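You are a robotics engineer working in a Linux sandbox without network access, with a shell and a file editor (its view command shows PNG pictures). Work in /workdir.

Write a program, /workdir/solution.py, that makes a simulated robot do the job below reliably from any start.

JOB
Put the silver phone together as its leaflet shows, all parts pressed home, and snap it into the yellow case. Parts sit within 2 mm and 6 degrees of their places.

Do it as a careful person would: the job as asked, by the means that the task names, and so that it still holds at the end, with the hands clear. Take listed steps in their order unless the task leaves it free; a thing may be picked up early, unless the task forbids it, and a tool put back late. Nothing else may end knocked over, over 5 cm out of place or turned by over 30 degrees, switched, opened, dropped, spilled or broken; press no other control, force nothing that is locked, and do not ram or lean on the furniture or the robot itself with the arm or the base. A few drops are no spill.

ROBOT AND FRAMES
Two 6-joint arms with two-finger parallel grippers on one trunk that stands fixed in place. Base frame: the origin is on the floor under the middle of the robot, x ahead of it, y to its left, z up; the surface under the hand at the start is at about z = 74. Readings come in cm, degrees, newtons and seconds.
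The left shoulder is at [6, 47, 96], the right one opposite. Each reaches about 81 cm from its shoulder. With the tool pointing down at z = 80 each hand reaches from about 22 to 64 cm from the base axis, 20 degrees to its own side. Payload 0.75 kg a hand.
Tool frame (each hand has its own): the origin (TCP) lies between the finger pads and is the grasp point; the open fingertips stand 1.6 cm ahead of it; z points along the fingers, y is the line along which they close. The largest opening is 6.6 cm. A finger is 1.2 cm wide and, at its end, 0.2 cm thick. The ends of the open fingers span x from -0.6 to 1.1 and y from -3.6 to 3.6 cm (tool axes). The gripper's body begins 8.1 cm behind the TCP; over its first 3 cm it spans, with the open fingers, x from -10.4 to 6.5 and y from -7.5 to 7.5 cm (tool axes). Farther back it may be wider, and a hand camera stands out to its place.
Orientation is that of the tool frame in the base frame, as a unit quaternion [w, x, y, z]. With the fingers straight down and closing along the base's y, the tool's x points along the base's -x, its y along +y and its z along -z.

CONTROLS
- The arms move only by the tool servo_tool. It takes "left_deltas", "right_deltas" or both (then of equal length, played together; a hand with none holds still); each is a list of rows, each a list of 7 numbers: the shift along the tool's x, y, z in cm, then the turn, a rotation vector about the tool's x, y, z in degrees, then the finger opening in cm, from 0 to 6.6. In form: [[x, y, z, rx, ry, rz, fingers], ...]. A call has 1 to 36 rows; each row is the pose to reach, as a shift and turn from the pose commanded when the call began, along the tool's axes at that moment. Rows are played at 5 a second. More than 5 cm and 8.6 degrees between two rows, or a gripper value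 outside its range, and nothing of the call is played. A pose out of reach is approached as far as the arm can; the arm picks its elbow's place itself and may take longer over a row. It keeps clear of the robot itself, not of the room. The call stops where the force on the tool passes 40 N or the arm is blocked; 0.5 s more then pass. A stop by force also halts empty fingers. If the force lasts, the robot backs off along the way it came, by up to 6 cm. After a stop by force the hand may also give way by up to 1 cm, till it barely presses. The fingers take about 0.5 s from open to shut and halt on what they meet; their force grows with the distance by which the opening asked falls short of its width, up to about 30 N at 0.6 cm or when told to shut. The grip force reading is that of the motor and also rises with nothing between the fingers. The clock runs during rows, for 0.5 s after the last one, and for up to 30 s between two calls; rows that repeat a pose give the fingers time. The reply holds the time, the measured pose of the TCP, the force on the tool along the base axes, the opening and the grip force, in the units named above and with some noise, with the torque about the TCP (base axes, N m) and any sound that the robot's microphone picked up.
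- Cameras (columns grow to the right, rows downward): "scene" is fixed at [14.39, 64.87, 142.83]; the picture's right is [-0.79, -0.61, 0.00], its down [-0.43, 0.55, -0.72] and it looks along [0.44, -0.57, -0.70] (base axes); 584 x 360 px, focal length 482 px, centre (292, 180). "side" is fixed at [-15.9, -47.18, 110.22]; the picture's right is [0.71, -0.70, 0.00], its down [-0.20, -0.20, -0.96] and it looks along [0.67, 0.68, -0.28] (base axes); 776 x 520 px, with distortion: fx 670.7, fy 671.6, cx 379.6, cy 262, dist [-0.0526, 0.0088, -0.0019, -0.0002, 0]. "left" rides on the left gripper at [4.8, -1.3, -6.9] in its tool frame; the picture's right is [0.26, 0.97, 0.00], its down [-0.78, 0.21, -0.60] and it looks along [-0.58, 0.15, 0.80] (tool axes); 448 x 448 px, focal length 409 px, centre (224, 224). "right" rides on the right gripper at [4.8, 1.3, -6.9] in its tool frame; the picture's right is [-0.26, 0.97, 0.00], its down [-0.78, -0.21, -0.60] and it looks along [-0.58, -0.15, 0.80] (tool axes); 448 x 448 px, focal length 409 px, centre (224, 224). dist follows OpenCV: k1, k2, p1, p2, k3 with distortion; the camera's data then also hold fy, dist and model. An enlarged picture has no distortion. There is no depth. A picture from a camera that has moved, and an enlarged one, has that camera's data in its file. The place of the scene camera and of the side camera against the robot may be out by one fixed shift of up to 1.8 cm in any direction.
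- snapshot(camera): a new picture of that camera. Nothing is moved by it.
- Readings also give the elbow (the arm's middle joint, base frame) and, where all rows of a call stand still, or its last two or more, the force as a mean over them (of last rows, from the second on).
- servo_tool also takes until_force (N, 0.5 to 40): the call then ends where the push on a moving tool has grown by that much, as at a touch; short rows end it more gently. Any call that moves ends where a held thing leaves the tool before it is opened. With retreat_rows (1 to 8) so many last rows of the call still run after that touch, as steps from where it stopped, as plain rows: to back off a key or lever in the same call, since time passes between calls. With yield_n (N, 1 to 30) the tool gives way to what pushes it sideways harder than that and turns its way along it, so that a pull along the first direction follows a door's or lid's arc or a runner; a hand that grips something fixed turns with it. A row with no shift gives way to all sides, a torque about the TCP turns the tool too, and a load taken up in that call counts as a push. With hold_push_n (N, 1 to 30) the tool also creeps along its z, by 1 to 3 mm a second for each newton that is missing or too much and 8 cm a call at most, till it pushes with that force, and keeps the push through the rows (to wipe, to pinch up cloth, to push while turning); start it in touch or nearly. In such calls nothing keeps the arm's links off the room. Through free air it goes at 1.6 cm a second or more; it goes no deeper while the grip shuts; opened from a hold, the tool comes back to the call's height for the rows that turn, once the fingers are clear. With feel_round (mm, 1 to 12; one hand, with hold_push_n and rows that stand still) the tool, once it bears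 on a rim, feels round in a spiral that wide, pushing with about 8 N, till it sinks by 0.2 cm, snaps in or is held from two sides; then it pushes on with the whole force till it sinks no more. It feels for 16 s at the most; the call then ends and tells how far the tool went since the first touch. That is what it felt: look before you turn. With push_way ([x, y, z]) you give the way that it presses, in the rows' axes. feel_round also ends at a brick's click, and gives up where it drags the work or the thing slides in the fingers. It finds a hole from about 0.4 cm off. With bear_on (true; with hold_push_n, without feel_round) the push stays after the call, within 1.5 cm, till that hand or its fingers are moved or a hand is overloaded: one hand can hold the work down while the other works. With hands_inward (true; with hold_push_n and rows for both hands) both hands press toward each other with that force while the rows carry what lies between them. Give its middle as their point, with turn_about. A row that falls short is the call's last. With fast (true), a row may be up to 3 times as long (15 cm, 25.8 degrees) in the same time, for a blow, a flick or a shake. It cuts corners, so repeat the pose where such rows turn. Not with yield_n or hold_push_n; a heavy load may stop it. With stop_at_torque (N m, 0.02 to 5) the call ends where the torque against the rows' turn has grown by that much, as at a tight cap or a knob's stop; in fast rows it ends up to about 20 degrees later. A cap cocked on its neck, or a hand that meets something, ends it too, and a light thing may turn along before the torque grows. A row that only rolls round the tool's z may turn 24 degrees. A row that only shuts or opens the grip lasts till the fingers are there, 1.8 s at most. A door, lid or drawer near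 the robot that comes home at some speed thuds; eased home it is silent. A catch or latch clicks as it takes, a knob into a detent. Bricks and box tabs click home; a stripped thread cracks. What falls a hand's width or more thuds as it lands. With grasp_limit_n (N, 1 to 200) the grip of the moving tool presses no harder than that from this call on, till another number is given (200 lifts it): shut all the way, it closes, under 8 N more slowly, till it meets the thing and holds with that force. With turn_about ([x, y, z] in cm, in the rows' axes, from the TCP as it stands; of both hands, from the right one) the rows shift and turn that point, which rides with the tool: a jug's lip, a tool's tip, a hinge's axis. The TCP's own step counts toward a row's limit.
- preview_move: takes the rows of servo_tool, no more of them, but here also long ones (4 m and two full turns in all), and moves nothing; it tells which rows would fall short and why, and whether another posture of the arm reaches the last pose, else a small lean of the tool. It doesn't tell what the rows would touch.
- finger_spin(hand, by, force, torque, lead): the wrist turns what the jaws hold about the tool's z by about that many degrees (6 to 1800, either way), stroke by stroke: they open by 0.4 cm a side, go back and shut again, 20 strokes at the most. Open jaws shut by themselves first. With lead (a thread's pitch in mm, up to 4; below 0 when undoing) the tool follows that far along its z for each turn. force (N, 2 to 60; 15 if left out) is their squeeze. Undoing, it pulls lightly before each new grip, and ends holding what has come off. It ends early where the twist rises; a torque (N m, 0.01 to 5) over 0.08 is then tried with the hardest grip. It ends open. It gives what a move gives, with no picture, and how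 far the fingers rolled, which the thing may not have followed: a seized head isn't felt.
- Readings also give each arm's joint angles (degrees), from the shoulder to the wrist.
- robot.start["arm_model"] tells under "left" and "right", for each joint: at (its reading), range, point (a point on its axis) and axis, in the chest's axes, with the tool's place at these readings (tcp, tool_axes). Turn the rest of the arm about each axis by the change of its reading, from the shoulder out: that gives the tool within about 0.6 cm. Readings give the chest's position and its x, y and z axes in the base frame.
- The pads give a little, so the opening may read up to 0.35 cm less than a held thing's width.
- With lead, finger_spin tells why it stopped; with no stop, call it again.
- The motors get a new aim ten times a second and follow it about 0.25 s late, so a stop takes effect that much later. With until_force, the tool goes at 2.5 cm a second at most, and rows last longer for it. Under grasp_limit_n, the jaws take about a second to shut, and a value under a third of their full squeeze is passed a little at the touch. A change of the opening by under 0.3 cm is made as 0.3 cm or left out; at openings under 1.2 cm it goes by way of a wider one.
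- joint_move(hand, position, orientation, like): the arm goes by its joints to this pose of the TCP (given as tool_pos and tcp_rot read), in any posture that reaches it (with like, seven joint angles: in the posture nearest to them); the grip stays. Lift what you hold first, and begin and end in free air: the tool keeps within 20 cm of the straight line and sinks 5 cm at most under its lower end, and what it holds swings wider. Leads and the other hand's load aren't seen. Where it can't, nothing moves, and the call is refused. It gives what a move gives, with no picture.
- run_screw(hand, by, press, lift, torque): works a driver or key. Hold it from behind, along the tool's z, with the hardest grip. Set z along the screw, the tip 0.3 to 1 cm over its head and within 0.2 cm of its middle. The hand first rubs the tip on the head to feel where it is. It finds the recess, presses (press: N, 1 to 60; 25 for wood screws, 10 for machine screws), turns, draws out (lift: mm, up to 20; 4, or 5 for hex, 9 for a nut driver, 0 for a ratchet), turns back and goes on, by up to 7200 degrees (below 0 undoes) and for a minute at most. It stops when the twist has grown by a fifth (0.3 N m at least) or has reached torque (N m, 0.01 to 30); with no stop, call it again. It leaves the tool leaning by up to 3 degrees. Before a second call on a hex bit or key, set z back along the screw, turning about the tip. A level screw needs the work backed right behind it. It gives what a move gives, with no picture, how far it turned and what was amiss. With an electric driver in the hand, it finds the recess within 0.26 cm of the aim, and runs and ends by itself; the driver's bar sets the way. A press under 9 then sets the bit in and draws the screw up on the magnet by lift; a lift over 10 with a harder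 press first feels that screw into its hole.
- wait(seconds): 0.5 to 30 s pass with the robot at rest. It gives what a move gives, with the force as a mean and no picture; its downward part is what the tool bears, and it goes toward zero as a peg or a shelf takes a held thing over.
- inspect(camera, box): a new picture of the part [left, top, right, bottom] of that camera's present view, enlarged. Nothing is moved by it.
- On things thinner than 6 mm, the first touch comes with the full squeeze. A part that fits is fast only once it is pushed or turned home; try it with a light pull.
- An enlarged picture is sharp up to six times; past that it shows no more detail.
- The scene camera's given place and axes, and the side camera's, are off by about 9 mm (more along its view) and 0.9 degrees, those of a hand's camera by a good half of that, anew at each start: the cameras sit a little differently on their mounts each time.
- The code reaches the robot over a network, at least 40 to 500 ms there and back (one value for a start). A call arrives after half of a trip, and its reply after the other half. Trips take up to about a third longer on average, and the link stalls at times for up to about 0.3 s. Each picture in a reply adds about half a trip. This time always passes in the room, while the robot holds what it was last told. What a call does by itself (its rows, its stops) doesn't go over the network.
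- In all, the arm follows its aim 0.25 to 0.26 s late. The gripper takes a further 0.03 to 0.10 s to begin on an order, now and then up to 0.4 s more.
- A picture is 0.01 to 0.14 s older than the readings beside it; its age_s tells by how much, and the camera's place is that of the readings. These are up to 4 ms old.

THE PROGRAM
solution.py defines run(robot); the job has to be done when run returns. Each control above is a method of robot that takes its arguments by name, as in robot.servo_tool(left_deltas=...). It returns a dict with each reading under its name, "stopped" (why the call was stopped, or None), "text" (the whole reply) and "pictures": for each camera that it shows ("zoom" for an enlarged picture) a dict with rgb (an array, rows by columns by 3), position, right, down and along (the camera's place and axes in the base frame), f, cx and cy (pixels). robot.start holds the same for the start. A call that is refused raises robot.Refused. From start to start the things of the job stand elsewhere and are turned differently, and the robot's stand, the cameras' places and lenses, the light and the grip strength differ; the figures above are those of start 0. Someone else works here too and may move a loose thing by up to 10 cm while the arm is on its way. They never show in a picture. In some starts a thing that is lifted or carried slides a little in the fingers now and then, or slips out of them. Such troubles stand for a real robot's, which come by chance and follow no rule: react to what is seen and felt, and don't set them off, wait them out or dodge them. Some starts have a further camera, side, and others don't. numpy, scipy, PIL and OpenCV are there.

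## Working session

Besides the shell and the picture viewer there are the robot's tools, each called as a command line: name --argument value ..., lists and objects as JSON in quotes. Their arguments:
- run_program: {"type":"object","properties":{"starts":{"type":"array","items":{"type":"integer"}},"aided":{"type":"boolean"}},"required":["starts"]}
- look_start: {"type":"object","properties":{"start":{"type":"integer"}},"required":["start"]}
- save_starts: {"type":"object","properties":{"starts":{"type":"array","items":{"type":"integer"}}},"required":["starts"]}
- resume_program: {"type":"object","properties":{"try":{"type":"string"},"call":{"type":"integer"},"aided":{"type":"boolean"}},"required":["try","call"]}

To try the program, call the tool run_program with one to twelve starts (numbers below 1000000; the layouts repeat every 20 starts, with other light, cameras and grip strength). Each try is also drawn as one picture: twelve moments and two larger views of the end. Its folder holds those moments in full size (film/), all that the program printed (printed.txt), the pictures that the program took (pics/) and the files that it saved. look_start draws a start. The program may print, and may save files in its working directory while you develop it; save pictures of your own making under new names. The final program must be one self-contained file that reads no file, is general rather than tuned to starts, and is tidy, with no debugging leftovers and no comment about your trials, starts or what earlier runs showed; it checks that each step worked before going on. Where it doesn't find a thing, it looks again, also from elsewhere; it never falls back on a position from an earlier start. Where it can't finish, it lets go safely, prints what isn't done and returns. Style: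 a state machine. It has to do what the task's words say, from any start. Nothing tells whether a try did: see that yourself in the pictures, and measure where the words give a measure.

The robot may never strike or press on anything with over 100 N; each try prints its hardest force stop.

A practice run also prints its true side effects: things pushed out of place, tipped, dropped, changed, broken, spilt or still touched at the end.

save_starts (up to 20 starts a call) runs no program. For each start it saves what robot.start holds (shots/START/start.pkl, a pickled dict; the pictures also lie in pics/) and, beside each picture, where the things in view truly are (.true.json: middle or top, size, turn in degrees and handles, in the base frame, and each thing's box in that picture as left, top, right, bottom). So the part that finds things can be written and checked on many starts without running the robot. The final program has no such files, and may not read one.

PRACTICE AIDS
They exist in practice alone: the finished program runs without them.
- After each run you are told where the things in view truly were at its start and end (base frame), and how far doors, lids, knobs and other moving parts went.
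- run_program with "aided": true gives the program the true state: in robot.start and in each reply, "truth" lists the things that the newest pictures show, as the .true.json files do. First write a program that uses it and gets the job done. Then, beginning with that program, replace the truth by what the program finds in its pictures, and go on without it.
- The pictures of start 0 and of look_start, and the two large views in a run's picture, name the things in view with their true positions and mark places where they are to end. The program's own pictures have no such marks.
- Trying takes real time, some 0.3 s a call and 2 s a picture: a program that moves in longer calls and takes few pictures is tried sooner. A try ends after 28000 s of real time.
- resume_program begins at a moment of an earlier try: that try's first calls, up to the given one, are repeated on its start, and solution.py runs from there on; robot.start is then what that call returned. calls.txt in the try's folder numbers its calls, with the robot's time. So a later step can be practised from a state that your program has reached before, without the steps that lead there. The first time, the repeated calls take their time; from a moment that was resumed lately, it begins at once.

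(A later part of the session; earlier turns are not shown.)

```bash
cd /workdir && cat src/i_bench.py
```

```text
# ---------------------------------------------------------------- the bench: what lies where

SURE, LIKELY, BARELY = 0.82, 0.73, 0.62     # merits of a sighting


class Lost(Trouble):
    def __init__(self, thing):
        super().__init__("the " + thing.name + " isn't where it was")
        thing.lost = True


class Gone(Trouble):
    def __init__(self, thing):
        super().__init__("the " + thing.name + " is nowhere to be seen")


class Bench:
    """Keeps track of the things, and takes the hands over them."""

    def __init__(self, robot):
        self.arms = [Arm(robot, side) for side in ("left", "right")]
        self.case = make_case()
        self.frame = make_frame(self.case)
        self.parts = make_parts(self.frame)
        self.battery = self.parts[-2]
        self.loose = [self.case, self.frame, *self.parts]       # things that aren't yet fast in another
        self.boards, self.pad, self.risers = [make_board(), make_board()], make_riser(self.battery.size), []
        self.map = Map(self.arms, [*self.boards, self.pad, *self.loose])
        self.chart = Chart()
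        self.area = None        # the outline of the table's part that the job takes up

    def lying(self, *apart):
        """The things whose places on the table are known."""
        carried = [arm.load for arm in self.arms]
        return [thing for thing in [*self.boards, self.pad, *self.risers, *self.loose]
                if not thing.lost and thing not in apart and thing not in carried]

    def lying_on(self, thing, *apart):
        """The loose things that lie on this one."""
        upper = []
        for other in self.lying(thing, *apart):
            area, common = cv2.intersectConvexConvex(thing.footprint(), other.footprint())
            if other in self.loose and area > 0.02:
                spot = common.reshape(-1, 2).mean(0)
                a, b = [T[2, 3] - T[:2, 2] @ (spot - T[:2, 3]) / T[2, 2] for T in (thing.T, other.T)]
                upper += [other] * bool(b - a > math.copysign(0.22, other.size.max() - thing.size.max()))
        return upper

    # Moves over the things.

    def ceiling(self):
        tops = [carry(thing.T, thing.corners())[:, 2].max() for thing in self.lying()]
        return max([TABLE + 2.0, *tops]) + 1.6

    def rise(self, arm):
        hang = 0 if arm.load is None else arm.hand[2, 3] - carry(arm.hand @ arm.held, arm.load.corners())[:, 2].min()
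        short = self.ceiling() + max(hang, 0) - arm.hand[2, 3]
        if short > 0.6:
            arm.glide(raised(arm.hand, short), stride=2)
        if not arm.aim_known:
            arm.reset_aim()

    def park(self, arm):
        if not arm.parked:
            self.move(arm, arm.berth)
            arm.parked = True

    def travel(self, arm, hand, grip=None):
        """Takes a hand to this pose, with the other hand out of its way."""
        for other in self.arms:
            if other is not arm:
                self.park(other)
        self.move(arm, hand, grip)

    def move(self, arm, hand, grip=None):
        """Takes a hand to this pose, over what lies on the table and round what stands high."""
        arm.parked = False
        if not arm.aim_known or norm(arm.hand[:2, 3] - hand[:2, 3]) > 1 or norm(between(arm.hand, hand)[3:]) > 10:
            self.rise(arm)
            for end in (arm.hand, hand):
                detour = self.room_to_turn(arm, end)
                if detour is not end:
                    arm.glide(detour, stride=3)
        arm.glide(hand, grip, 4 if arm.load is None else 3)

    def room_to_turn(self, arm, hand):
        """This pose, or one nearer to the middle of the bench if a turn of the hand could strike something there."""
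        for shift in range(0, 16, 2):
            if all(self.chart.crowding(hand @ flat(0, 0, 0, turn)) < 1 for turn in range(0, 360, 45)):
                break
            way = self.area.mean(0) - hand[:2, 3]
            moved = pose((*2 * way / norm(way), 0)) @ hand
            hand = hand if arm.angles_for(moved, 4) is None else moved
        return hand

    def above(self, hand, height=3):
        return raised(hand, max(height, self.ceiling() + 0.3 - hand[2, 3]))

    def hover(self, arm, hand, height=3, grip=None):
        self.travel(arm, self.above(hand, height), grip)

    def peer(self, point, distance, swing=0.0, arm=None):
        """A picture of this spot, taken with the hand that is best placed for it."""
        for arm in [arm] if arm else sorted(self.arms, key=lambda a: norm(a.shoulder - point) + 30 * (a.load is not None)):
            for farther in (0, 5, 10):
                hand = arm.viewpoint(point, distance + farther, swing * np.sign(arm.shoulder[1]))
                if hand is not None and self.chart.crowding(hand) < 0.5:
                    self.travel(arm, hand, OPEN if arm.load is None else None)
                    picture = arm.look()
                    if self.area is not None:
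                        self.chart.note(self.shaded(picture), self.lying())
                    return picture
        return None

    def vantage(self, arm, hand, thing):
        """A pose beside this one from which the hand's camera sees much of the thing, past the fingers and their load."""
        picture = self.shaded(arm.adopt(copy.deepcopy(arm.lens)))
        facing = thing.shape.out[:, :2] ** 2

        def worth(view):
            shown = picture.shows(picture.project(carry(inv(view @ arm.mount) @ thing.T, thing.shape.top)))
            return min(0.4, *(shown @ facing / facing.sum(0))) - 0.012 * norm(view[:3, 3] - hand[:3, 3])

        views = [pose(hand[:3, :3] @ (x, y, 0) * (1, 1, 0)) @ hand for x in (-3, 0, 2, 4, 7) for y in (-6, -3, 0, 3, 6)]
        return next((view for view in sorted(views, key=worth, reverse=True)
                     if arm.angles_for(view, 8) is not None and self.chart.crowding(view) < 0.5), hand)

    # Sightings.

    def shaded(self, picture, things=()):
        """The picture without these things, and without what the hand holds."""
        picture, arm = copy.copy(picture), picture.arm
        picture.clear = picture.clear.copy()
        for thing in things:
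            picture.cover(carry(inv(camera_of(picture)) @ thing.T, thing.corners(0.08)), 2)
        if arm.load is not None:
            picture.cover(carry(inv(arm.mount) @ arm.held, arm.load.corners(0.03)), 2)
        return picture

    def ground(self, T):
        """The height of the table, board or riser on which a thing with about this pose may lie flat."""
        spot = tuple(map(float, T[:2, 3]))
        if all(cv2.pointPolygonTest(board.footprint(), spot, False) < 0 for board in self.boards):
            return TABLE
        return TABLE + min((BOARD_TOP, RISER_TOP), key=lambda z: abs(TABLE + z - T[2, 3]))

    def note(self, picture, thing, found):
        """Takes a sighting into the map, and gives the pose that it shows."""
        T = camera_of(picture) @ found.T
        level, size = self.ground(T), thing.size.max()
        borne = any(cv2.intersectConvexConvex(thing.footprint(0, T), other.footprint())[0] > 0.02
                    for other in self.lying(thing) if other in self.loose and other.size.max() > size)
        lies_flat = not borne and abs(T[2, 3] - level) < 0.22 + 0.6 / size and tilt_of(T) < 1.2 + 6 / size
        moved = thing.lost or not (lies_flat and thing.level) or abs(thing.T[2, 3] - level) > 0.2 or np.any(
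            np.abs(between(thing.T, T)[[0, 1, 5]]) > 3 * self.map.spread(picture.arm, picture.q, thing)[[0, 1, 5]] + (0, 0, 1))
        if not moved:
            self.map.loosen(thing, (0.1, 0.1, 0, 0, 0, 0.5))
        elif lies_flat:
            self.map.place(thing, flat(T[0, 3], T[1, 3], level, yaw_of(T)), FLAT)
        else:
            self.map.place(thing, T, ADRIFT)
        self.map.learn(picture.arm, picture.q, thing, found)
        thing.T = raised(thing.T, max(0, TABLE - thing.T[2, 3]))
        thing.lost, thing.level = False, lies_flat
        return camera_of(picture) @ found.T

    def match(self, picture, thing, half, height, under=None):
        """The fit of a thing that should be within 'half' cm of where it was, and within 'height' cm as high.

        A part that has been laid in its seat there is named as 'under'."""
        picture = self.shaded(picture, self.lying_on(thing, under))
        shape = thing.shape if under is None else Shape(thing.outlines_beside(under), thing.spacing, thing.blocks)
        tilt = 0.4 if thing.level else 4
        lifts, spread = (-height, 0, height) if height > 0.15 else (0,), (0.3, 0.3, 0.6 * height, tilt, tilt, 3)
        unmoved = refine(picture, shape, inv(camera_of(picture)) @ thing.T, spread, 0.2)
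        fits = hunt(picture, thing, thing.T, half, 3 + 2 * half, lifts, spread, 2, shape=shape)
        found = max([unmoved, *fits], key=lambda f: f.merit + 0.02 * (f is unmoved))
        if found.score < 0.6 or found.seen < 0.06:
            raise Lost(thing)
        return found

    def measure(self, arm, thing, half, picture=None, under=None, height=0.25):
        """The pose of a thing under the hand."""
        picture = picture or arm.look(carry(thing.T, thing.corners(half)))
        return self.note(picture, thing, self.match(picture, thing, half, height, under))

    def still_lies(self, arm, thing):
        """Whether the thing is where it lay, and hasn't come up with the hand's load."""
        try:
            return self.measure(arm, thing, 1.5)[2, 3] < TABLE + 0.3
        except Lost:
            thing.lost = False
            return False

    def measure_in_seat(self, arm, thing):
        """The pose of a thing's seat, and a fit of the thing that is given in the seat's axes."""
        base, lie = thing.base, inv(thing.base.T) @ thing.T
        picture = arm.look(carry(thing.T, thing.corners(2)))
        under = thing if norm(between(thing.seat, lie)[:2]) < 0.7 else None
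        T = self.measure(arm, base, 1, picture, under) if base.outlines_beside(thing) else base.T
        thing.T = T @ raised(lie, max(0, FLOOR - lie[2, 3]))
        found = self.match(picture, thing, 1, 0.12)
        return T @ thing.seat, replace(found, T=inv(T @ thing.seat) @ self.note(picture, thing, found))

    def follow(self, arm, thing, T, picture=None):
        """Mends a pose that this hand has only just measured, by whatever a new picture shows of the thing."""
        picture = self.shaded(picture or arm.look(carry(T, thing.corners(0.5))), self.lying_on(thing))
        tilt = 0.3 if thing.level else 2
        found = refine(picture, thing.shape, inv(camera_of(picture)) @ T, (0.08, 0.08, 0.05, tilt, tilt, 0.5), 0.15)
        if found.seen < 0.04:
            return T
        return camera_of(picture) @ found.T if found.score > 0.65 else self.measure(arm, thing, 0.8, picture)

    def pick_out(self, picture, thing, plane, half):
        """Looks for the thing in a picture that was just taken, and closer in enlarged ones. Gives its sightings."""
        sightings, picture = [], self.shaded(picture)
        roughs = hunt(picture, thing, plane, half, 180, (0,), ADRIFT * (1, 1, 0.6, 1, 1, 1), 12 if thing.face_down else 4)
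        for rough in [rough for rough in roughs if not thing.face_down or is_plain(picture, thing, rough.T, 0.35, 18)][:4]:
            T = camera_of(picture) @ rough.T
            taken = any(np.all(np.abs(between(other.T, T)[:2]) < other.size[:2] / 2) for other in self.lying(thing)
                        if other in self.loose and other.small and thing.small)
            if rough.merit < 0.25 or taken or not TABLE - 1.5 < T[2, 3] < TABLE + 3:
                continue
            zoom = self.shaded(picture.arm.look(carry(T, thing.corners(0.7))))
            fits = [refine(zoom, thing.shape, inv(camera_of(zoom)) @ T, ADRIFT, 0.3)]
            fits += hunt(zoom, thing, flat(*T[:3, 3], yaw_of(T)), 0.8, 180 if thing.size.max() < 3 else 6, (-0.5, 0.5), ADRIFT, 2)
            found = right_way_round(zoom, thing, max(fits, key=lambda f: f.merit), ADRIFT)
            T, mark = camera_of(zoom) @ found.T, found.found[thing.shape.tags == "mark"]
            if TABLE - 0.7 < T[2, 3] < TABLE + 2.5 and tilt_of(T) < 35 and np.nansum(mark) >= 0.4 * len(mark):
                sightings.append((zoom, found))
                if found.merit > SURE:
                    break
        return sightings

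    def trust(self, thing, sightings, least):
        """Notes the best of these sightings if it has that merit."""
        picture, found = max(sightings, key=lambda sighting: sighting[1].merit, default=(None, None))
        if found and found.merit > least:
            self.note(picture, thing, found)
            thing.half_seen = False
        return bool(found and found.merit > least)

    def look_for(self, thing, spots=(), pictures=None):
        """Looks for a thing, and for its back: from three sides where it was last seen, and then over these spots.

        Tells whether it was found. If a list is given, the pictures are added to it."""
        last = self.area.mean(0) if thing.T is None else thing.T[:2, 3]
        spots = sorted(spots, key=lambda spot: norm(spot - last))
        views = [(0, last), (-50, last), (50, last), *itertools.product((0, -50, 35), spots)]
        distance, sightings = 26 if thing.small else 33, []
        if thing.face_down:
            thing.turn_over()
        for count, (swing, spot) in enumerate(views):
            plane = pose((*spot, TABLE + 0.6))
            picture = self.peer(plane[:3, 3], distance, swing)
            if picture is None:
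                continue
            sightings = sorted(sightings + self.pick_out(picture, thing, plane, distance / 2), key=lambda s: s[1].merit)[-1:]
            least = np.interp(count, (0, 2), (SURE, LIKELY)) if thing.small else BARELY
            if self.trust(thing, sightings, least) or thing.reverse and self.find_back(picture, thing, plane, distance / 2):
                return True
            if pictures is not None:
                pictures.append(picture)
        return False

    def find_back(self, picture, thing, plane, half):
        """Looks whether a part lies face down here. Its back is a plain rectangle, as the risers and the case's opening are."""
        thing.turn_over()
        decoys = [other for other in (self.case, self.pad, *self.risers) if not other.lost]
        sightings = self.pick_out(self.shaded(picture, decoys), thing, plane, half)
        if not self.trust(thing, [(zoom, found) for zoom, found in sightings if is_plain(zoom, thing, found.T, 0.17, 10)], SURE):
            thing.turn_over()
        return thing.face_down

    def seek(self, thing):
        """Looks for a thing all over the bench."""
        pitch = 13 if thing.small else 16
        low, high = self.area.min(0) - 3, self.area.max(0) + 3
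        lines = [np.linspace(a + pitch / 2, b - pitch / 2, math.ceil((b - a) / pitch)) for a, b in zip(low, high)]
        if not self.look_for(thing, list(itertools.product(*lines))):
            raise Gone(thing)

    def strange_spot(self, pictures, near, apart):
        """Where these pictures show something unknown near this spot, and away from those others."""
        things, cell, n = self.lying(), 0.1, 100
        spots = near + cell * np.mgrid[-n:n + 1, -n:n + 1].transpose(1, 2, 0)
        maps = [strange_corners(self.shaded(picture, [thing for thing in things if thing.small]), things,
                                pose((*near, TABLE + 0.6)), (n + 0.5) * cell, cell) for picture in pictures]
        strange = np.median(maps, axis=0) * at_spots(reshaped(self.chart.low, cv2.MORPH_ERODE, CELL), spots)
        strange = (cv2.GaussianBlur(strange, (0, 0), 0.5 / cell) + 0.004) / (1 + np.square(spots - near).sum(2) / 50)
        for spot in apart:
            strange[np.linalg.norm(spots - spot, axis=2) < 2] *= 0.3
        return spots[np.unravel_index(np.argmax(strange), strange.shape)]

    # The first look round.

    def survey(self):
        for arm in self.arms:
            self.park(arm)
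        pictures = [self.peer(np.array([x, math.copysign(y, arm.shoulder[1]), TABLE]), 40, arm=arm)
                    for arm in self.arms for x, y in ((33, 6), (50, 6), (50, 28), (33, 28))]
        pictures = [picture for picture in pictures if picture]
        self.find_boards(pictures)
        for thing in (self.frame, self.case, self.battery):
            self.find_roughly(pictures, thing)
        self.take_stock(pictures)
        small = [part for part in self.parts if part is not self.battery]
        for swing, board in itertools.product((-55, 35), sorted(self.boards, key=lambda b: b.T[1, 3])):
            picture = self.peer(board.T[:3, 3], 29, swing)
            found = refine(picture, board.shape, inv(camera_of(picture)) @ board.T, ADRIFT, 0.8)
            if found.score > 0.8:
                self.map.learn(picture.arm, picture.q, board, found)
            self.find_on_board(picture, board, small)
        for thing in (self.battery, self.case, self.frame):
            self.seek(thing)
        for thing in (self.battery, self.case, self.frame):
            thing.half_seen = bool(self.lying_on(thing))
        self.take_stock(pictures)

    def take_stock(self, pictures):
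        self.area = cv2.convexHull(np.vstack([thing.footprint() for thing in self.lying()])).reshape(-1, 2)
        for picture in pictures:
            self.chart.note(picture, self.lying())

    def find_boards(self, pictures):
        """Finds the two boards. They lie flat, so each sight of them tells how the arm errs."""
        sightings = [(found, picture) for picture in pictures
                     for found in hunt(picture, self.boards[0], pose(middle_of(picture)), 20, 45, (-2, 0, 2), (2, 2, 2.5, 5, 5, 5), 3, 2.2)
                     if found.score > 0.84 and found.seen > 0.45]
        used = set()
        for found, picture in sorted(sightings, key=lambda s: -s[0].merit):
            T = camera_of(picture) @ found.T
            board = next((b for b in self.boards if b.lost or norm(b.T[:2, 3] - T[:2, 3]) < 8), None)
            if board is None or (board, picture) in used:
                continue
            used.add((board, picture))
            if board.lost:
                self.map.place(board, flat(T[0, 3], T[1, 3], TABLE, yaw_of(T)), (4, 4, 0.02, 0.05, 0.05, 10))
                board.lost = False
            turn = flat(0, 0, 0, 90 * round((yaw_of(board.T) - yaw_of(T)) / 90))
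            self.map.learn(picture.arm, picture.q, board, refine(picture, board.shape, found.T @ turn, (1, 1, 1, 3, 3, 3), 0.15))
        if any(board.lost for board in self.boards):
            raise Trouble("the parts boards weren't found")

    def find_roughly(self, pictures, thing):
        """Notes where the thing seems to be, for a closer look."""
        middle, best = np.mean([board.T[:2, 3] for board in self.boards], axis=0), 0.4
        for picture in sorted(pictures, key=lambda p: norm(middle_of(p)[:2] - middle)):
            for found in hunt(picture, thing, pose(middle_of(picture)), 22, 180, (0.2,), ADRIFT, 2):
                T = camera_of(picture) @ found.T
                if found.merit > best and np.all(np.abs(T[:2, 3] - middle) < (25, 36)):
                    best, thing.T = found.merit, T
            if best > 0.88:
                break

    def find_on_board(self, picture, board, parts):
        """Picks out those of the parts that lie on this board, and the risers there."""
        for part in sorted(parts, key=lambda p: -p.size.max()):
            sightings = self.pick_out(picture, part, raised(board.T, RISER_TOP), 8.5) if part.lost else []
            sightings = [(zoom, self.on_riser(zoom, part, found)) for zoom, found in sightings]
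            if self.trust(part, sightings, LIKELY - 0.05) and part.T[2, 3] > TABLE + 1:
                riser = make_riser(part.size)
                riser.T, riser.lost = flat(*part.T[:2, 3], TABLE + BOARD_TOP, yaw_of(part.T)), False
                self.risers.append(riser)
        if self.pad.lost:
            fits = hunt(picture, self.pad, raised(board.T, BOARD_TOP), 6.5, 90, (0,), FLAT, 1)
            if fits and fits[0].merit > 0.55:
                self.note(picture, self.pad, fits[0])

    @staticmethod
    def on_riser(picture, thing, found):
        """This fit of a thing, or one that has it flat on a riser if that is nearly as good."""
        camera = camera_of(picture)
        eye, T = camera[:3, 3], camera @ found.T
        spot = eye + (T[:3, 3] - eye) * (TABLE + RISER_TOP - eye[2]) / (T[2, 3] - eye[2])
        level = refine(picture, thing.shape, inv(camera) @ flat(*spot, yaw_of(T)), FLAT, 0.1)
        return level if level.merit > max(found.merit - 0.12, LIKELY - 0.05) else found
```

```bash
cd /workdir && cat src/a_geom.py src/e_arm.py && cat tr.py
```

```text
import copy
import itertools
import math
from dataclasses import dataclass, replace

import cv2
import numpy as np
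from scipy.optimize import least_squares
from scipy.spatial.transform import Rotation


# ---------------------------------------------------------------- rigid motions (cm, degrees)

def pose(position=(0, 0, 0), turn=None):
    T = np.eye(4)
    T[:3, 3] = position
    if turn is not None:
        T[:3, :3] = turn
    return T


def inv(T):
    return pose(-T[:3, :3].T @ T[:3, 3], T[:3, :3].T)


def rot(vector):
    return cv2.Rodrigues(np.radians(np.asarray(vector, float)))[0]


def rotvec(R):
    return Rotation.from_matrix(R[:3, :3]).as_rotvec(degrees=True)


def flat(x, y, z, yaw):
    return pose((x, y, z), rot([0, 0, yaw]))


def yaw_of(T):
    return math.degrees(math.atan2(T[1, 0] - T[0, 1], T[0, 0] + T[1, 1]))


def tilt_of(T):
    return math.degrees(math.acos(np.clip(T[2, 2], -1, 1)))


def wrap(angle):
    return (angle + 180) % 360 - 180


def carry(T, points):
    return np.asarray(points, float) @ T[:3, :3].T + T[:3, 3]


def nudge(T, step):
    """T shifted and turned along its own axes."""
    return T @ pose(step[:3], rot(step[3:]))


def between(A, B):
    """The shift and turn, along A's axes, that lead from A to B."""
    D = inv(A) @ B
    return np.r_[D[:3, 3], rotvec(D)]


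def raised(T, height):
    return pose((0, 0, height)) @ T


def backed(T, distance):
    return T @ pose((0, 0, -distance))


def norm(v):
    return float(np.linalg.norm(v))


# ---------------------------------------------------------------- an arm

JOINTS = [0, 1, 3, 4, 5, 6]     # waist, shoulder, elbow, forearm roll, wrist pitch and roll among the readings
STIFFNESS = np.array([430, 430, 520, 700, 700, 700])    # N cm for each degree that a joint is short of its aim
SAG = np.array([[0, -0.07, -0.22, 0, -0.03, 0], [0, -0.0284, 0, 0, 0, 0]])          # degrees by which a joint's aim must lead it
FRICTION = np.array([[0.15, 0.42, 0.42, 0.18, 0.29, 0.23], [0, 0.0153, 0, 0, 0, 0]])    # and more to move it; fixed and for each cm of reach
NIMBLE = np.array([0.17, 0.15, 0.15, 0.35, 0.35, 1.5])      # how freely each joint is used for the last millimetres
URGE = np.array([1.0, 0.95, 0.8, 0.9, 0.8, 0.6])            # the share of its friction by which it is then led
SLIGHT = np.array([0.04, 0.07, 0.07, 0.08, 0.11, 0.12])     # and the step under which that share is less
TRUNK_EDGE = (17.8, 82)                 # x and z of the trunk's front edge, which can stand over the table
TRUNK_FRONT, TRUNK_TOP = 17.3, 92       # the robot keeps these points of its gripper (tool axes) out of its trunk
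GRIPPER = np.array([(x, y * side, z) for side in (1, -1) for x, y, z in
                    [(6.4, 3, -8.9), (2.5, 8, -8.9), (-2.5, 8, -8.9), (-6.2, 3, -8.9), (-10.4, 2, -15)]])


def off_trunk(tool):
    points = carry(tool, GRIPPER)
    return np.maximum(points[:, 0] - TRUNK_FRONT, points[:, 2] - TRUNK_TOP).min()


class Trouble(Exception):
    """A step can't go on as planned."""


class Arm:
    """One arm. 'hand' is where the fingertips truly are: the readings, mended by what the camera has shown."""

    def __init__(self, robot, side):
        self.robot, self.side = robot, side
        start, model = robot.start, robot.start["arm_model"][side]
        chest = pose(start["chest position"], np.array(start["chest axes"]).T)
        axes = np.array(model["axis"])[JOINTS] @ chest[:3, :3].T
        self.axes = axes / np.linalg.norm(axes, axis=1, keepdims=True)
        self.pivots = carry(chest, np.array(model["point"])[JOINTS])
        self.shoulder = self.pivots[1]
        self.home, self.limits = np.array(model["at"])[JOINTS], np.array(model["range"])[JOINTS]
        self.home_tool = self.tool_of(start)
        self.errors = np.zeros(15)      # of the joints' zeros, of the fingertips' place on the wrist and of the shoulder's place
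        self.q = self.home
        self.read(start)
        self.aim, self.aim_known, self.grip, self.parked = self.tool, False, OPEN, False
        self.berth = flat(26, math.copysign(34, self.shoulder[1]), 100, 0) @ DOWN       # where it waits
        self.snaps = 0      # that were heard while this arm moved, less those that popped open again
        self.load, self.held = None, None       # the thing between the fingers, and its pose in the hand's axes
        picture = Picture(start["pictures"][side])
        self.given_mount = inv(self.tool) @ picture.given
        self.lens = picture
        self.mount = inv(find_mount(picture, self.opening, inv(TIP) @ self.given_mount).T)

    # Readings and geometry.

    def tool_of(self, reply):
        w, x, y, z = reply[self.side + "_tcp_rot"]
        return pose(reply[self.side + "_tool_pos"], Rotation.from_quat([x, y, z, w]).as_matrix())

    def read(self, reply):
        self.tool, self.clock = self.tool_of(reply), reply["clock"]
        self.q = self.solve(self.tool, np.array(reply[self.side + "_joint angles"])[JOINTS])
        self.opening = reply[self.side + "_grip_width"]
        self.force = np.array(reply[self.side + "_wrist_force"])

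    def chain(self, q):
        """The tool's pose at these joint angles, and its change with each of them."""
        T, axes, pivots = np.eye(4), [], []
        for axis, pivot, angle in zip(self.axes, self.pivots, q - self.home):
            axes.append(T[:3, :3] @ axis)
            pivots.append(carry(T, pivot))
            R = rot(axis * angle)
            T = T @ pose(pivot - R @ pivot, R)
        T = T @ self.home_tool
        return T, np.c_[np.radians(np.cross(axes, T[:3, 3] - pivots)), axes].T

    def solve(self, tool, q):
        for _ in range(25):
            T, J = self.chain(q)
            miss = np.r_[tool[:3, 3] - T[:3, 3], rotvec(tool @ inv(T))]
            if norm(miss) < 1e-4:
                break
            step = np.linalg.solve(J.T @ J + 1e-6 * np.eye(6), J.T @ miss)
            q = q + step * min(1, 20 / np.abs(step).max())
        return q

    def hand_at(self, q, errors=None):
        errors = self.errors if errors is None else errors
        return pose(errors[12:]) @ nudge(self.chain(q + errors[:6])[0] @ TIP, errors[6:12])

    @property
    def hand(self):
        return self.hand_at(self.q)

    def levers(self, point):
        """How far this point, riding on the hand, moves for a degree of each joint."""
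        tool, J = self.chain(self.q + self.errors[:6])
        return J[:3] + np.radians(np.cross(J[3:].T, point - self.errors[12:] - tool[:3, 3])).T

    def stretch(self, hand):
        """How far the wrist is from the shoulder with the fingertips there."""
        return norm(carry(hand, (0, 0, -21.6)) - self.shoulder)

    def bearing(self, point):
        return math.degrees(math.atan2(point[1] - self.shoulder[1], point[0] - self.shoulder[0]))

    def angles_for(self, hand, spare=0.0):
        """The joint readings that put the fingertips there with so many degrees to spare, or None."""
        if self.stretch(hand) > 62:
            return None
        tool = pose(-self.errors[12:]) @ hand @ inv(nudge(TIP, self.errors[6:12]))
        q = np.array([self.home[0], 25, 85, 0, 70, self.home[5]])
        q[0] += wrap(self.bearing(carry(hand, (0, 0, -21.6))) - self.bearing(self.chain(q)[0][:3, 3])) * self.axes[0, 2]
        T, J = self.chain(q)
        q[5] += yaw_of(tool @ inv(T)) * np.sign(J[5, 5])
        q = self.solve(tool, q)
        if norm(between(self.chain(q)[0], tool)) > 0.01:
            return None
        q = wrap(q - self.errors[:6])
        room = np.minimum(q - self.limits[:, 0], self.limits[:, 1] - q).min()
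        free = room > 2 + spare / 4 and q[2] > 18 + spare and q[4] > 8 + spare / 2
        return q if free and off_trunk(self.chain(q)[0]) > 0.4 + spare / 15 else None

    # Moves.

    def play(self, aims, grip=None, **options):
        """Sends the tool through these commanded poses."""
        self.grip = self.grip if grip is None else float(np.clip(grip, 0, OPEN))
        path = [self.aim]
        for aim in aims:
            last, step = path[-1], between(path[-1], aim)
            count = max(1, math.ceil(norm(step[:3]) / 4.7), math.ceil(norm(step[3:]) / 8.2))
            path += [nudge(last, step * k / count) for k in range(1, count + 1)]
        for first in range(1, len(path), 20):
            part = path[first:first + 20]
            rows = [[*map(float, between(self.aim, T)), self.grip] for T in part]
            reply = self.robot.servo_tool(**{self.side + "_deltas": rows}, **options)
            self.read(reply)
            self.aim = part[-1]
            self.snaps += sum(line.count("snap") - line.count("pop") for line in reply["text"].splitlines() if line.startswith("heard"))
            if reply["stopped"] or "as far as the arm can" in reply["text"]:
                self.aim, self.aim_known = self.tool, False
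                raise Trouble(reply["stopped"] or "the " + self.side + " arm fell short")

    def command(self, q, way=0):
        """The pose to command for these joint angles, with each joint led by that share of its friction."""
        reach = (1, norm((carry(self.chain(q)[0], (0, 0, -20)) - self.shoulder)[:2]))
        return self.chain(q + reach @ SAG + way * (reach @ FRICTION))[0]

    def reset_aim(self):
        """Goes a little higher by the joints, through free air. The commanded pose is known afterwards."""
        q = self.angles_for(raised(self.hand, 2))
        self.aim = self.command(self.q if q is None else q)
        x, y, z, w = Rotation.from_matrix(self.aim[:3, :3]).as_quat().tolist()
        self.read(self.robot.joint_move(hand=self.side, position=self.aim[:3, 3].tolist(), orientation=[w, x, y, z],
                                        like=self.robot.start[self.side + "_joint angles"]))
        self.aim_known = True

    def glide(self, hand, grip=None, stride=4.0):
        """Takes the fingertips there along a straight line, and leaves the joints at rest."""
        goal = self.angles_for(hand)
        if goal is None:
            raise Trouble("the " + self.side + " arm can't reach that far")
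        start, (A, B) = self.q, (self.tool, self.chain(goal)[0])
        count = max(1, math.ceil(norm(B[:3, 3] - A[:3, 3]) / stride), math.ceil(np.abs(goal - start).max() / 7))
        path = [start]
        for t in np.arange(1, count + 1) / count:
            q = start + t * (goal - start)
            tool = pose(A[:3, 3] + t * (B[:3, 3] - A[:3, 3]), self.chain(q)[0][:3, :3])
            while t < 1 and off_trunk(tool) < 0.6:
                tool[0, 3] += 0.2
            straight = self.solve(tool, q)
            path.append(straight if np.abs(straight - q).max() < 30 and straight[2] > 15 else q)
        ways = np.clip(np.diff(path, axis=0) / 0.1, -1, 1)
        aims = [self.command(q, way) for q, way in zip(path[1:], ways)]
        self.play(aims + [self.command(goal, 0.9 * ways[-1])] * (1 if stride < 2 else 2) + [self.command(goal)], grip)

    def ease(self, hand, across, upward, point=(0, 0, 0), turn=1.0, tries=20):
        """Eases a point of the hand to its place in this pose, to within so many cm and degrees.

        Gives how far it dipped below that place on the way, or infinity if it didn't get there."""
        trim, lows = np.zeros(6), []
        for _ in range(tries):
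            here = carry(self.hand, point)
            miss, twist = carry(hand, point) - here, rotvec(hand @ inv(self.hand))
            lows.append(miss[2])
            if norm(miss[:2]) < across and abs(miss[2]) < upward and abs(twist[2]) < turn:
                return max(lows)
            if len(lows) > 4 and max(lows[-4:]) < -0.13 and lows[-1] < lows[-4] + 0.1:      # it stands on something
                break
            scale = np.array([0.05, 0.05, 0.05, 0.5, 0.5, 0.3])
            effects = np.r_[self.levers(here), self.chain(self.q)[1][3:]] / scale[:, None]
            step = np.linalg.lstsq(np.r_[effects, np.diag(1 / NIMBLE)], np.r_[np.r_[miss, twist] / scale, np.zeros(6)], rcond=None)[0]
            goal, lead = self.q + step, URGE * np.clip(step / SLIGHT, -1, 1)
            # The arm ignores very small changes of its command, so the shoulder's aim is first moved within its friction.
            wake = np.r_[lead[0], lead[1] - math.copysign(0.35, lead[1]), lead[2:]]
            self.play([self.command(goal + trim, way) for way in (wake, lead, lead, 0)])
            trim = np.clip(trim + 0.6 * (goal - self.q), -1.5, 1.5)
        return math.inf

    def jaws(self, grip, **options):
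        self.play([self.aim] * 2, grip, **options)

    def clasp(self, grasp, squeeze):
        self.jaws(min(grasp.opening, grasp.width + 0.4))
        self.jaws(0, grasp_limit_n=squeeze)

    def holds(self, width):
        return self.grip == 0 and self.opening > 0.05 and abs(self.opening - width) < 0.45

    def bear_down(self, hand, forces):
        """Presses straight down there with each force in turn until something snaps, and only then eases off.

        Gives the height of the fingertips at the hardest push."""
        q, snaps = self.angles_for(hand), self.snaps
        lead = np.degrees(self.levers(hand[:3, 3]).T @ (0, 0, -1)) / STIFFNESS
        for before, force in zip([0, *forces], forces):
            goals = [q + push * lead for push in [*np.linspace(before, force, 6), force, force]]
            self.play([self.command(goal, np.clip((goal - self.q) / 0.4, -1, 1)) for goal in goals])
            if self.snaps > snaps:
                break
        low = self.hand[2, 3]
        self.play([self.command(q + share * force * lead) for share in (0.6, 0.3, 0)])
        return low

    # Pictures.

    def look(self, points=None):
        """A picture of the hand's camera, enlarged round these points (base frame) if any are given."""
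        if points is None:
            picture = Picture(self.robot.snapshot(camera=self.side)["pictures"][self.side])
        else:
            size = len(self.lens.rgb)
            pixels = self.lens.project(carry(inv(self.hand @ self.mount), points)).clip(0, size)
            half = int(np.clip(np.ptp(pixels, axis=0).max() / 2 + 12, size / 12 + 1, size / 2))
            u, v = np.clip((pixels.min(0) + pixels.max(0)) / 2, half, size - half).astype(int).tolist()
            reply = self.robot.inspect(camera=self.side, box=[u - half, v - half, u + half, v + half])
            picture = Picture(reply["pictures"]["zoom"])
        return self.adopt(picture)

    def adopt(self, picture):
        picture.arm, picture.q = self, self.solve(picture.given @ inv(self.given_mount), self.q)
        cover_fingers(picture, self.mount, self.opening)
        camera = self.hand_at(picture.q) @ self.mount
        x, z = camera[0, 3] - TRUNK_EDGE[0], camera[2, 3] - TRUNK_EDGE[1]
        if x < 5 and z > 1:
            picture.cover_beyond((z, 0, -x) @ camera[:3, :3])
        return picture

    def viewpoint(self, point, distance, swing=0.0):
        """A pose of the hand from which its camera looks at this point, as nearly from above as the arm allows."""
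        for lean in (14, 7, 0, -10, -20, -30):
            hand = flat(0, 0, 0, self.bearing(point) + swing) @ pose(turn=rot([0, lean, 0])) @ DOWN
            hand[:3, 3] = point - carry(hand @ self.mount, (0, 0, distance))
            if self.angles_for(hand, 10) is not None:
                return hand
        return None
from dev import *
import dev,os,traceback
CFG=json.load(open('/workdir/cfg.json')) if os.path.exists('/workdir/cfg.json') else {}
LOG=[]; IMS=[]; LAB=[]
def log(*a):
    s=' '.join(str(x) for x in a); open('log.txt','a').write(s+'\n')
class Counted:
    def __init__(s,robot,n=0):
        s.robot,s.n,s.start,s.Refused=robot,n,robot.start,robot.Refused; s.truth={t['name']:t for t in robot.start.get('truth',[])}; s.clock=robot.start['clock']; s.pics=0; s.when={}
    def __getattr__(s,k):
        f=getattr(s.robot,k)
        def g(**kw):
            s.n+=1
            try: r=f(**kw)
            except s.Refused as e: log('  [%d] refused'%s.n,e); raise
            s.clock=r.get('clock',s.clock); s.pics+=k in('snapshot','inspect'); s.last=r
            for t in r.get('truth',[]): s.truth[t['name']]=t; s.when[t['name']]=s.n
            if r.get('stopped'): log('  [%d] stopped:'%s.n,r['stopped'])
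            for l in r.get('text','').split('\n'):
                if l.startswith('heard'): log('  [%d]'%s.n,l)
            return r
        return g
NAMES={'frame':'silver phone frame','case':'yellow phone case','logic':'green logic board','shield':'steel shield lid','earpiece':'earpiece speaker','camera':'camera module','charger':'blue charging board','motor':'vibration motor','speaker':'square loudspeaker','battery':'slim red battery','screen':'black touch screen'}
J=[None]
def true(thing):
    r=J[0].robot; t=r.truth.get(NAMES.get(thing.key)) or next((v for k,v in r.truth.items() if thing.key in k),None)
    return t
def tstr(thing):
    t=true(thing)
    return '' if not t else f"true {t['centre'][:2]} z{t['foot_top_z']} yaw {t['yaw']} tilt {t.get('tilt')}"
def pstr(T): return f"({T[0,3]:.2f},{T[1,3]:.2f},{T[2,3]:.2f}) yaw {yaw_of(T):.1f} tilt {tilt_of(T):.1f}"
def show(im,label): IMS.append(im); LAB.append(f'{J[0].robot.n} {label}')
_note=Bench.note
def note(self,picture,thing,found,*a,**k):
    old=thing.T; T=_note(self,picture,thing,found,*a,**k)
    log(f'  [{J[0].robot.n}] see {thing.key} s{found.score:.2f} v{found.seen:.2f}',pstr(T),'' if old is None else f'moved {between(old,T)}',tstr(thing))
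    if len(found.found)==len(thing.shape.top): show(draw(picture,thing.shape,found.T,found.found,False,400),thing.key)
    else: show(draw(picture,thing.shape,found.T,None,False,400),thing.key)
    return T
Bench.note=note
_match=Bench.match
def match(self,picture,thing,*a,**k):
    try: return _match(self,picture,thing,*a,**k)
    except Lost:
        p,sh,f=max(RF[-3:],key=lambda r:r[2].merit); log('  measure failed',thing.key,round(f.score,2),round(f.seen,2),tstr(thing))
        show(draw(p,sh,f.T,f.found,False,400),'LOST '+thing.key); raise
Bench.match=match
def vec(T): return between(np.eye(4),T)
_fuse=dev.fuse
def fuse(a,b):
    T=_fuse(a,b); log('  FUSED',vec(a.T),vec(b.T),'=>',vec(T),tstr(J[0].steps[0])); return T
dev.fuse=fuse
_follow=Bench.follow
def follow(self,arm,thing,T,*a,**k):
    RF.clear(); R=_follow(self,arm,thing,T,*a,**k); p,sh,f=RF[0]; show(draw(p,sh,f.T,f.found,False,400),'follow '+thing.key)
    log(f'  [{arm.robot.n}] follow {thing.key} s{f.score:.2f} v{f.seen:.2f}',between(T,R)); return R
Bench.follow=follow
_refine=dev.refine; RF=[]
def refine(picture,shape,*a,**k):
    f=_refine(picture,shape,*a,**k); RF.append((picture,shape,f)); del RF[:-12]; return f
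dev.refine=refine
_lal=Job.look_at_load
def look_at_load(self,*a,**k):
    old=self.arm.held; RF.clear()
    try: return _lal(self,*a,**k)
    finally:
        if RF:
            p,sh,f=max(RF,key=lambda r:r[2].merit); show(draw(p,sh,f.T,f.found,False,400),'held')
            log(f'  [{self.robot.n}] held s{f.score:.2f} v{f.seen:.2f} moved',between(old,self.arm.held),'opening',self.arm.opening,pstr(self.arm.hand@self.arm.held),tstr(self.arm.load))
Job.look_at_load=look_at_load
_ease=Arm.ease; MISSED=set()
def ease(self,hand,across,upward,point=(0,0,0),*a,**k):
    job=J[0]; key=self.load and self.load.key
    if key in str(CFG.get('miss','')).split(',') and sys._getframe(1).f_code.co_name=='lower' and job.plan.site is None and key not in MISSED:
        rng=np.random.default_rng(int(abs(job.robot.start['left_tool_pos'][0])*1000)+len(key)*7+ord(key[0])+CFG.get('seed',0)); ang=rng.choice(8)*np.pi/4; d=rng.uniform(.12,.2)*np.array([np.cos(ang),np.sin(ang),0])
        hand=pose(job.seat[:3,:3]@d)@hand; MISSED.add(key); log('  MISS on purpose',key,d)
    n=self.robot.n; m=lambda:np.r_[carry(hand,point)-carry(self.hand,point),between(self.hand,hand)[5]]; m0=m()
    r=_ease(self,hand,across,upward,point,*a,**k); log(f'  [{self.robot.n}] ease {self.robot.n-n} calls',m0,'->',m(),r); return r
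Arm.ease=ease
_glide=Arm.glide; DROPPED=set()
def glide(self,hand,*a,**k):
    job=J[0]; key=self.load and self.load.key; names=[f.name for f in traceback.extract_stack()[-9:]]
    if key and key in str(CFG.get('drop','')).split(',') and key not in DROPPED and 'lower' in names and norm(hand[:2,3]-self.hand[:2,3])>3 and key==job.steps[0].key:
        DROPPED.add(key); rng=np.random.default_rng(int(abs(job.robot.start['left_tool_pos'][0])*1000)+len(key)*7+ord(key[0])+CFG.get('seed',0))
        if rng.random()<CFG.get('chance',100)/100:
            f=rng.uniform(.1,1); end=job.plan.goal@job.plan.grasp.hand; P=self.hand[:3,3]+f*(end-self.hand)[:3,3]*(1,1,0)
            mid=pose(P,nudge(self.hand,f*between(self.hand,hand))[:3,:3]); tip=np.r_[rng.normal(size=2)*(14 if self.load.size.max()<5.5 else 4),0].clip(-25,25)
            mid=next((m for m in (mid@pose(turn=rot(tip)),mid,self.hand) if self.angles_for(m,3) is not None and job.planner.strain(self,m)<math.inf),self.hand)
            _glide(self,mid,None,3); self.jaws(self.opening+.9); self.jaws(0); log('  DROP on purpose',key,pstr(mid@self.held)); self.aim,self.aim_known=self.tool,False
            raise Trouble('dropped on purpose')
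    return _glide(self,hand,*a,**k)
Arm.glide=glide
_bear=Arm.bear_down
def bear_down(self,hand,forces):
    n=self.robot.n; r=_bear(self,hand,forces); force=forces[self.robot.n-n-2]; log(f'  [{self.robot.n}] bear {force}',self.hand[:3,3]-hand[:3,3],'low %.2f'%(r-hand[2,3]),REC[-2]['force']); return r
Arm.bear_down=bear_down
_play=Arm.play; REC=[]
def play(self,aims,grip=None,**o):
    q0,t0,A=self.q,self.clock,self.solve(self.aim,self.q); aims=list(aims); Q=[]
    for T in aims: Q.append(self.solve(T,Q[-1] if Q else A))
    try: return _play(self,aims,grip,**o)
    finally:
        l=self.robot.last
        REC.append(dict(n=self.robot.n,side=self.side,t0=t0,t=self.clock,q0=q0,q=self.q,aim0=A,aims=np.array(Q),raw=np.array(l[self.side+'_joint angles'])[JOINTS],force=self.force,torque=np.array(l[self.side+'_torque']),load=self.load and self.load.key,who=sys._getframe(1).f_code.co_name,J=self.chain(self.q)[1],tool=self.tool))
Arm.play=play
_peer=Bench.peer; VIEWS=[]
def peer(self,*a,**k):
    p=_peer(self,*a,**k)
    if p is not None and CFG.get('views'): VIEWS.append(p)
    return p
Bench.peer=peer
_ss=Bench.strange_spot
def strange_spot(self,pictures,near,apart):
    s=_ss(self,pictures,near,apart); log('  STRANGE',s,'near',near,tstr(J[0].missing))
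    for p in pictures:
        im=p.rgb.astype(np.uint8).copy(); cv2.circle(im,tuple(p.project(carry(inv(camera_of(p)),[[*s,TABLE+.6]]))[0].astype(int).tolist()),20,(255,0,0),1); show(im,'strange')
    return s
Bench.strange_spot=strange_spot
_po=Bench.pick_out
def pick_out(self,picture,thing,*a):
    r=_po(self,picture,thing,*a); log(f'  [{J[0].robot.n}] pick_out',thing.key,'back' if thing.face_down else 'face',[(round(f.merit,2),(camera_of(z)@f.T)[:3,3].round(1).tolist(),round(tilt_of(camera_of(z)@f.T)))+((bool(is_plain(z,thing,f.T,.17,10)),) if thing.face_down else ()) for z,f in r]); return r
Bench.pick_out=pick_out
_clasp=Arm.clasp
def clasp(self,grasp,squeeze):
    _clasp(self,grasp,squeeze); log(f'  [{self.robot.n}] clasp',self.side,'width %.2f'%grasp.width,'opening',self.opening,'force',self.robot.last[self.side+'_gripper_force'])
Arm.clasp=clasp
_sf=Job.sight_face
def sight_face(self,face,T,*a):
    RF.clear()
    try:
        R=_sf(self,face,T,*a); log(f'  [{self.robot.n}] face',between(T,R),'in hand',vec(inv(self.helper.hand)@R@DOWN)); return R
    finally:
        p,sh,f=max(RF,key=lambda r:r[2].merit); show(draw(p,sh,f.T,f.found,False,400),'face %.2f'%f.score)
Job.sight_face=sight_face
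_park=Bench.park
def park(self,arm):
    _park(self,arm); job=J[0]
    if sys._getframe(1).f_code.co_name=='part_hands' and job.arm.load: job.look_at_load(0.25); log('   grip',job.robot.last.get(job.arm.side+'_gripper_force'))
Bench.park=park
def attach(job,r):
    job.robot=r
    for a in job.bench.arms: a.robot=r
def flush(name):
    if IMS:
        sheet(IMS,name+'.jpg',min(4,len(IMS)),400,LAB); IMS.clear(); LAB.clear()
class Stop(Exception): pass
def traced(name):
    f=getattr(Job,name)
    def g(self):
        r=self.robot; attach(self,None)
        for a in self.bench.arms: a.lens.blurs={}; a.lens.rgb=a.lens.rgb.astype(np.uint8)
        pickle.dump((self,name,r.truth),open(f'ck_{r.n}.pkl','wb')) if r.n!=getattr(r,'saved',-1) else None
        r.saved=r.n; attach(self,r)
        key=self.steps[0].key if self.steps else '-'
        if CFG.get('until')==f'{name} {key}' or CFG.get('until')==key or r.clock>CFG.get('clock',1e9) or self.setbacks>=CFG.get('setbacks',99): raise Stop
        J.append(len(self.steps))
        if J[1]-J[-1]>=CFG.get('steps',99): raise Stop
        log(f'[{r.n}] t={r.clock:.0f} {name.upper()} {key}'); t=time.process_time(); n=r.n
        try: return f(self)
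        except (Trouble,r.Refused) as e: log('  TROUBLE',e); print(f'[{r.n}] {name} {key}:',end=' '); raise
        finally:
            flush(f's{n:04d}_{name}_{key}')
            if name=='check' and self.lie is not None: log('  LIE',key,vec(self.lie),'true tilt',(true(self.steps[0]) or {}).get('tilt'))
            if name in("choose","set_right") and self.plan:
                p=self.plan; log(f'  plan {p.thing.key} {p.arm.side} turn {yaw_of(p.grasp.hand@DOWN):.0f} at {p.grasp.hand[:3,3]} lean {p.grasp.lean} room {p.grasp.opening-p.grasp.width:.1f} bite {p.grasp.bite:.2f} cost {p.cost:.2f}','seat' if p.site is None else 'site '+pstr(p.site),f'cpu {time.process_time()-t:.1f}')
    g.__name__=name; g.plain=f; setattr(Job,name,g)
for _n in CFG.get('states','survey choose search topple size_up grasp lower check set_right press next_step back_off put_back slide offer take_over finish').split():
    if hasattr(Job,_n): traced(_n)
def go(robot):
    if CFG.get('run'):
        if CFG.get('calls'): CFG['run'],CFG['call']=[(a,int(b)) for a,b in (x.split(':') for x in CFG['calls'].split(',')) if os.path.basename(os.getcwd()).split('_')[1]==a.split('_')[1]][0]
        job,name,truth=pickle.load(open(f"/workdir/runs/{CFG['run']}/ck_{CFG['call']}.pkl",'rb')); r=Counted(robot,CFG['call']); r.truth={**truth,**r.truth}; attach(job,r)

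        if os.path.exists('/workdir/patch.py'): exec(open('/workdir/patch.py').read(),{**globals(),'job':job})
        state=getattr(job,CFG.get("state") or name)
    else: r=Counted(robot); job=Job(r); state=None
    J[0]=job
    try: job.run(state)
    except Stop: print('stopped by cfg')
    except Exception: traceback.print_exc(); flush('crash')
    pickle.dump(REC,open('rec.pkl','wb'))
    if VIEWS:
        attach(job,None)
        for p in VIEWS: p.blurs={}; p.rgb=p.rgb.astype(np.uint8)
        pickle.dump((job,VIEWS),open('views.pkl','wb'))
    print('calls',r.n,'pics',r.pics,'clock',round(r.clock))
```

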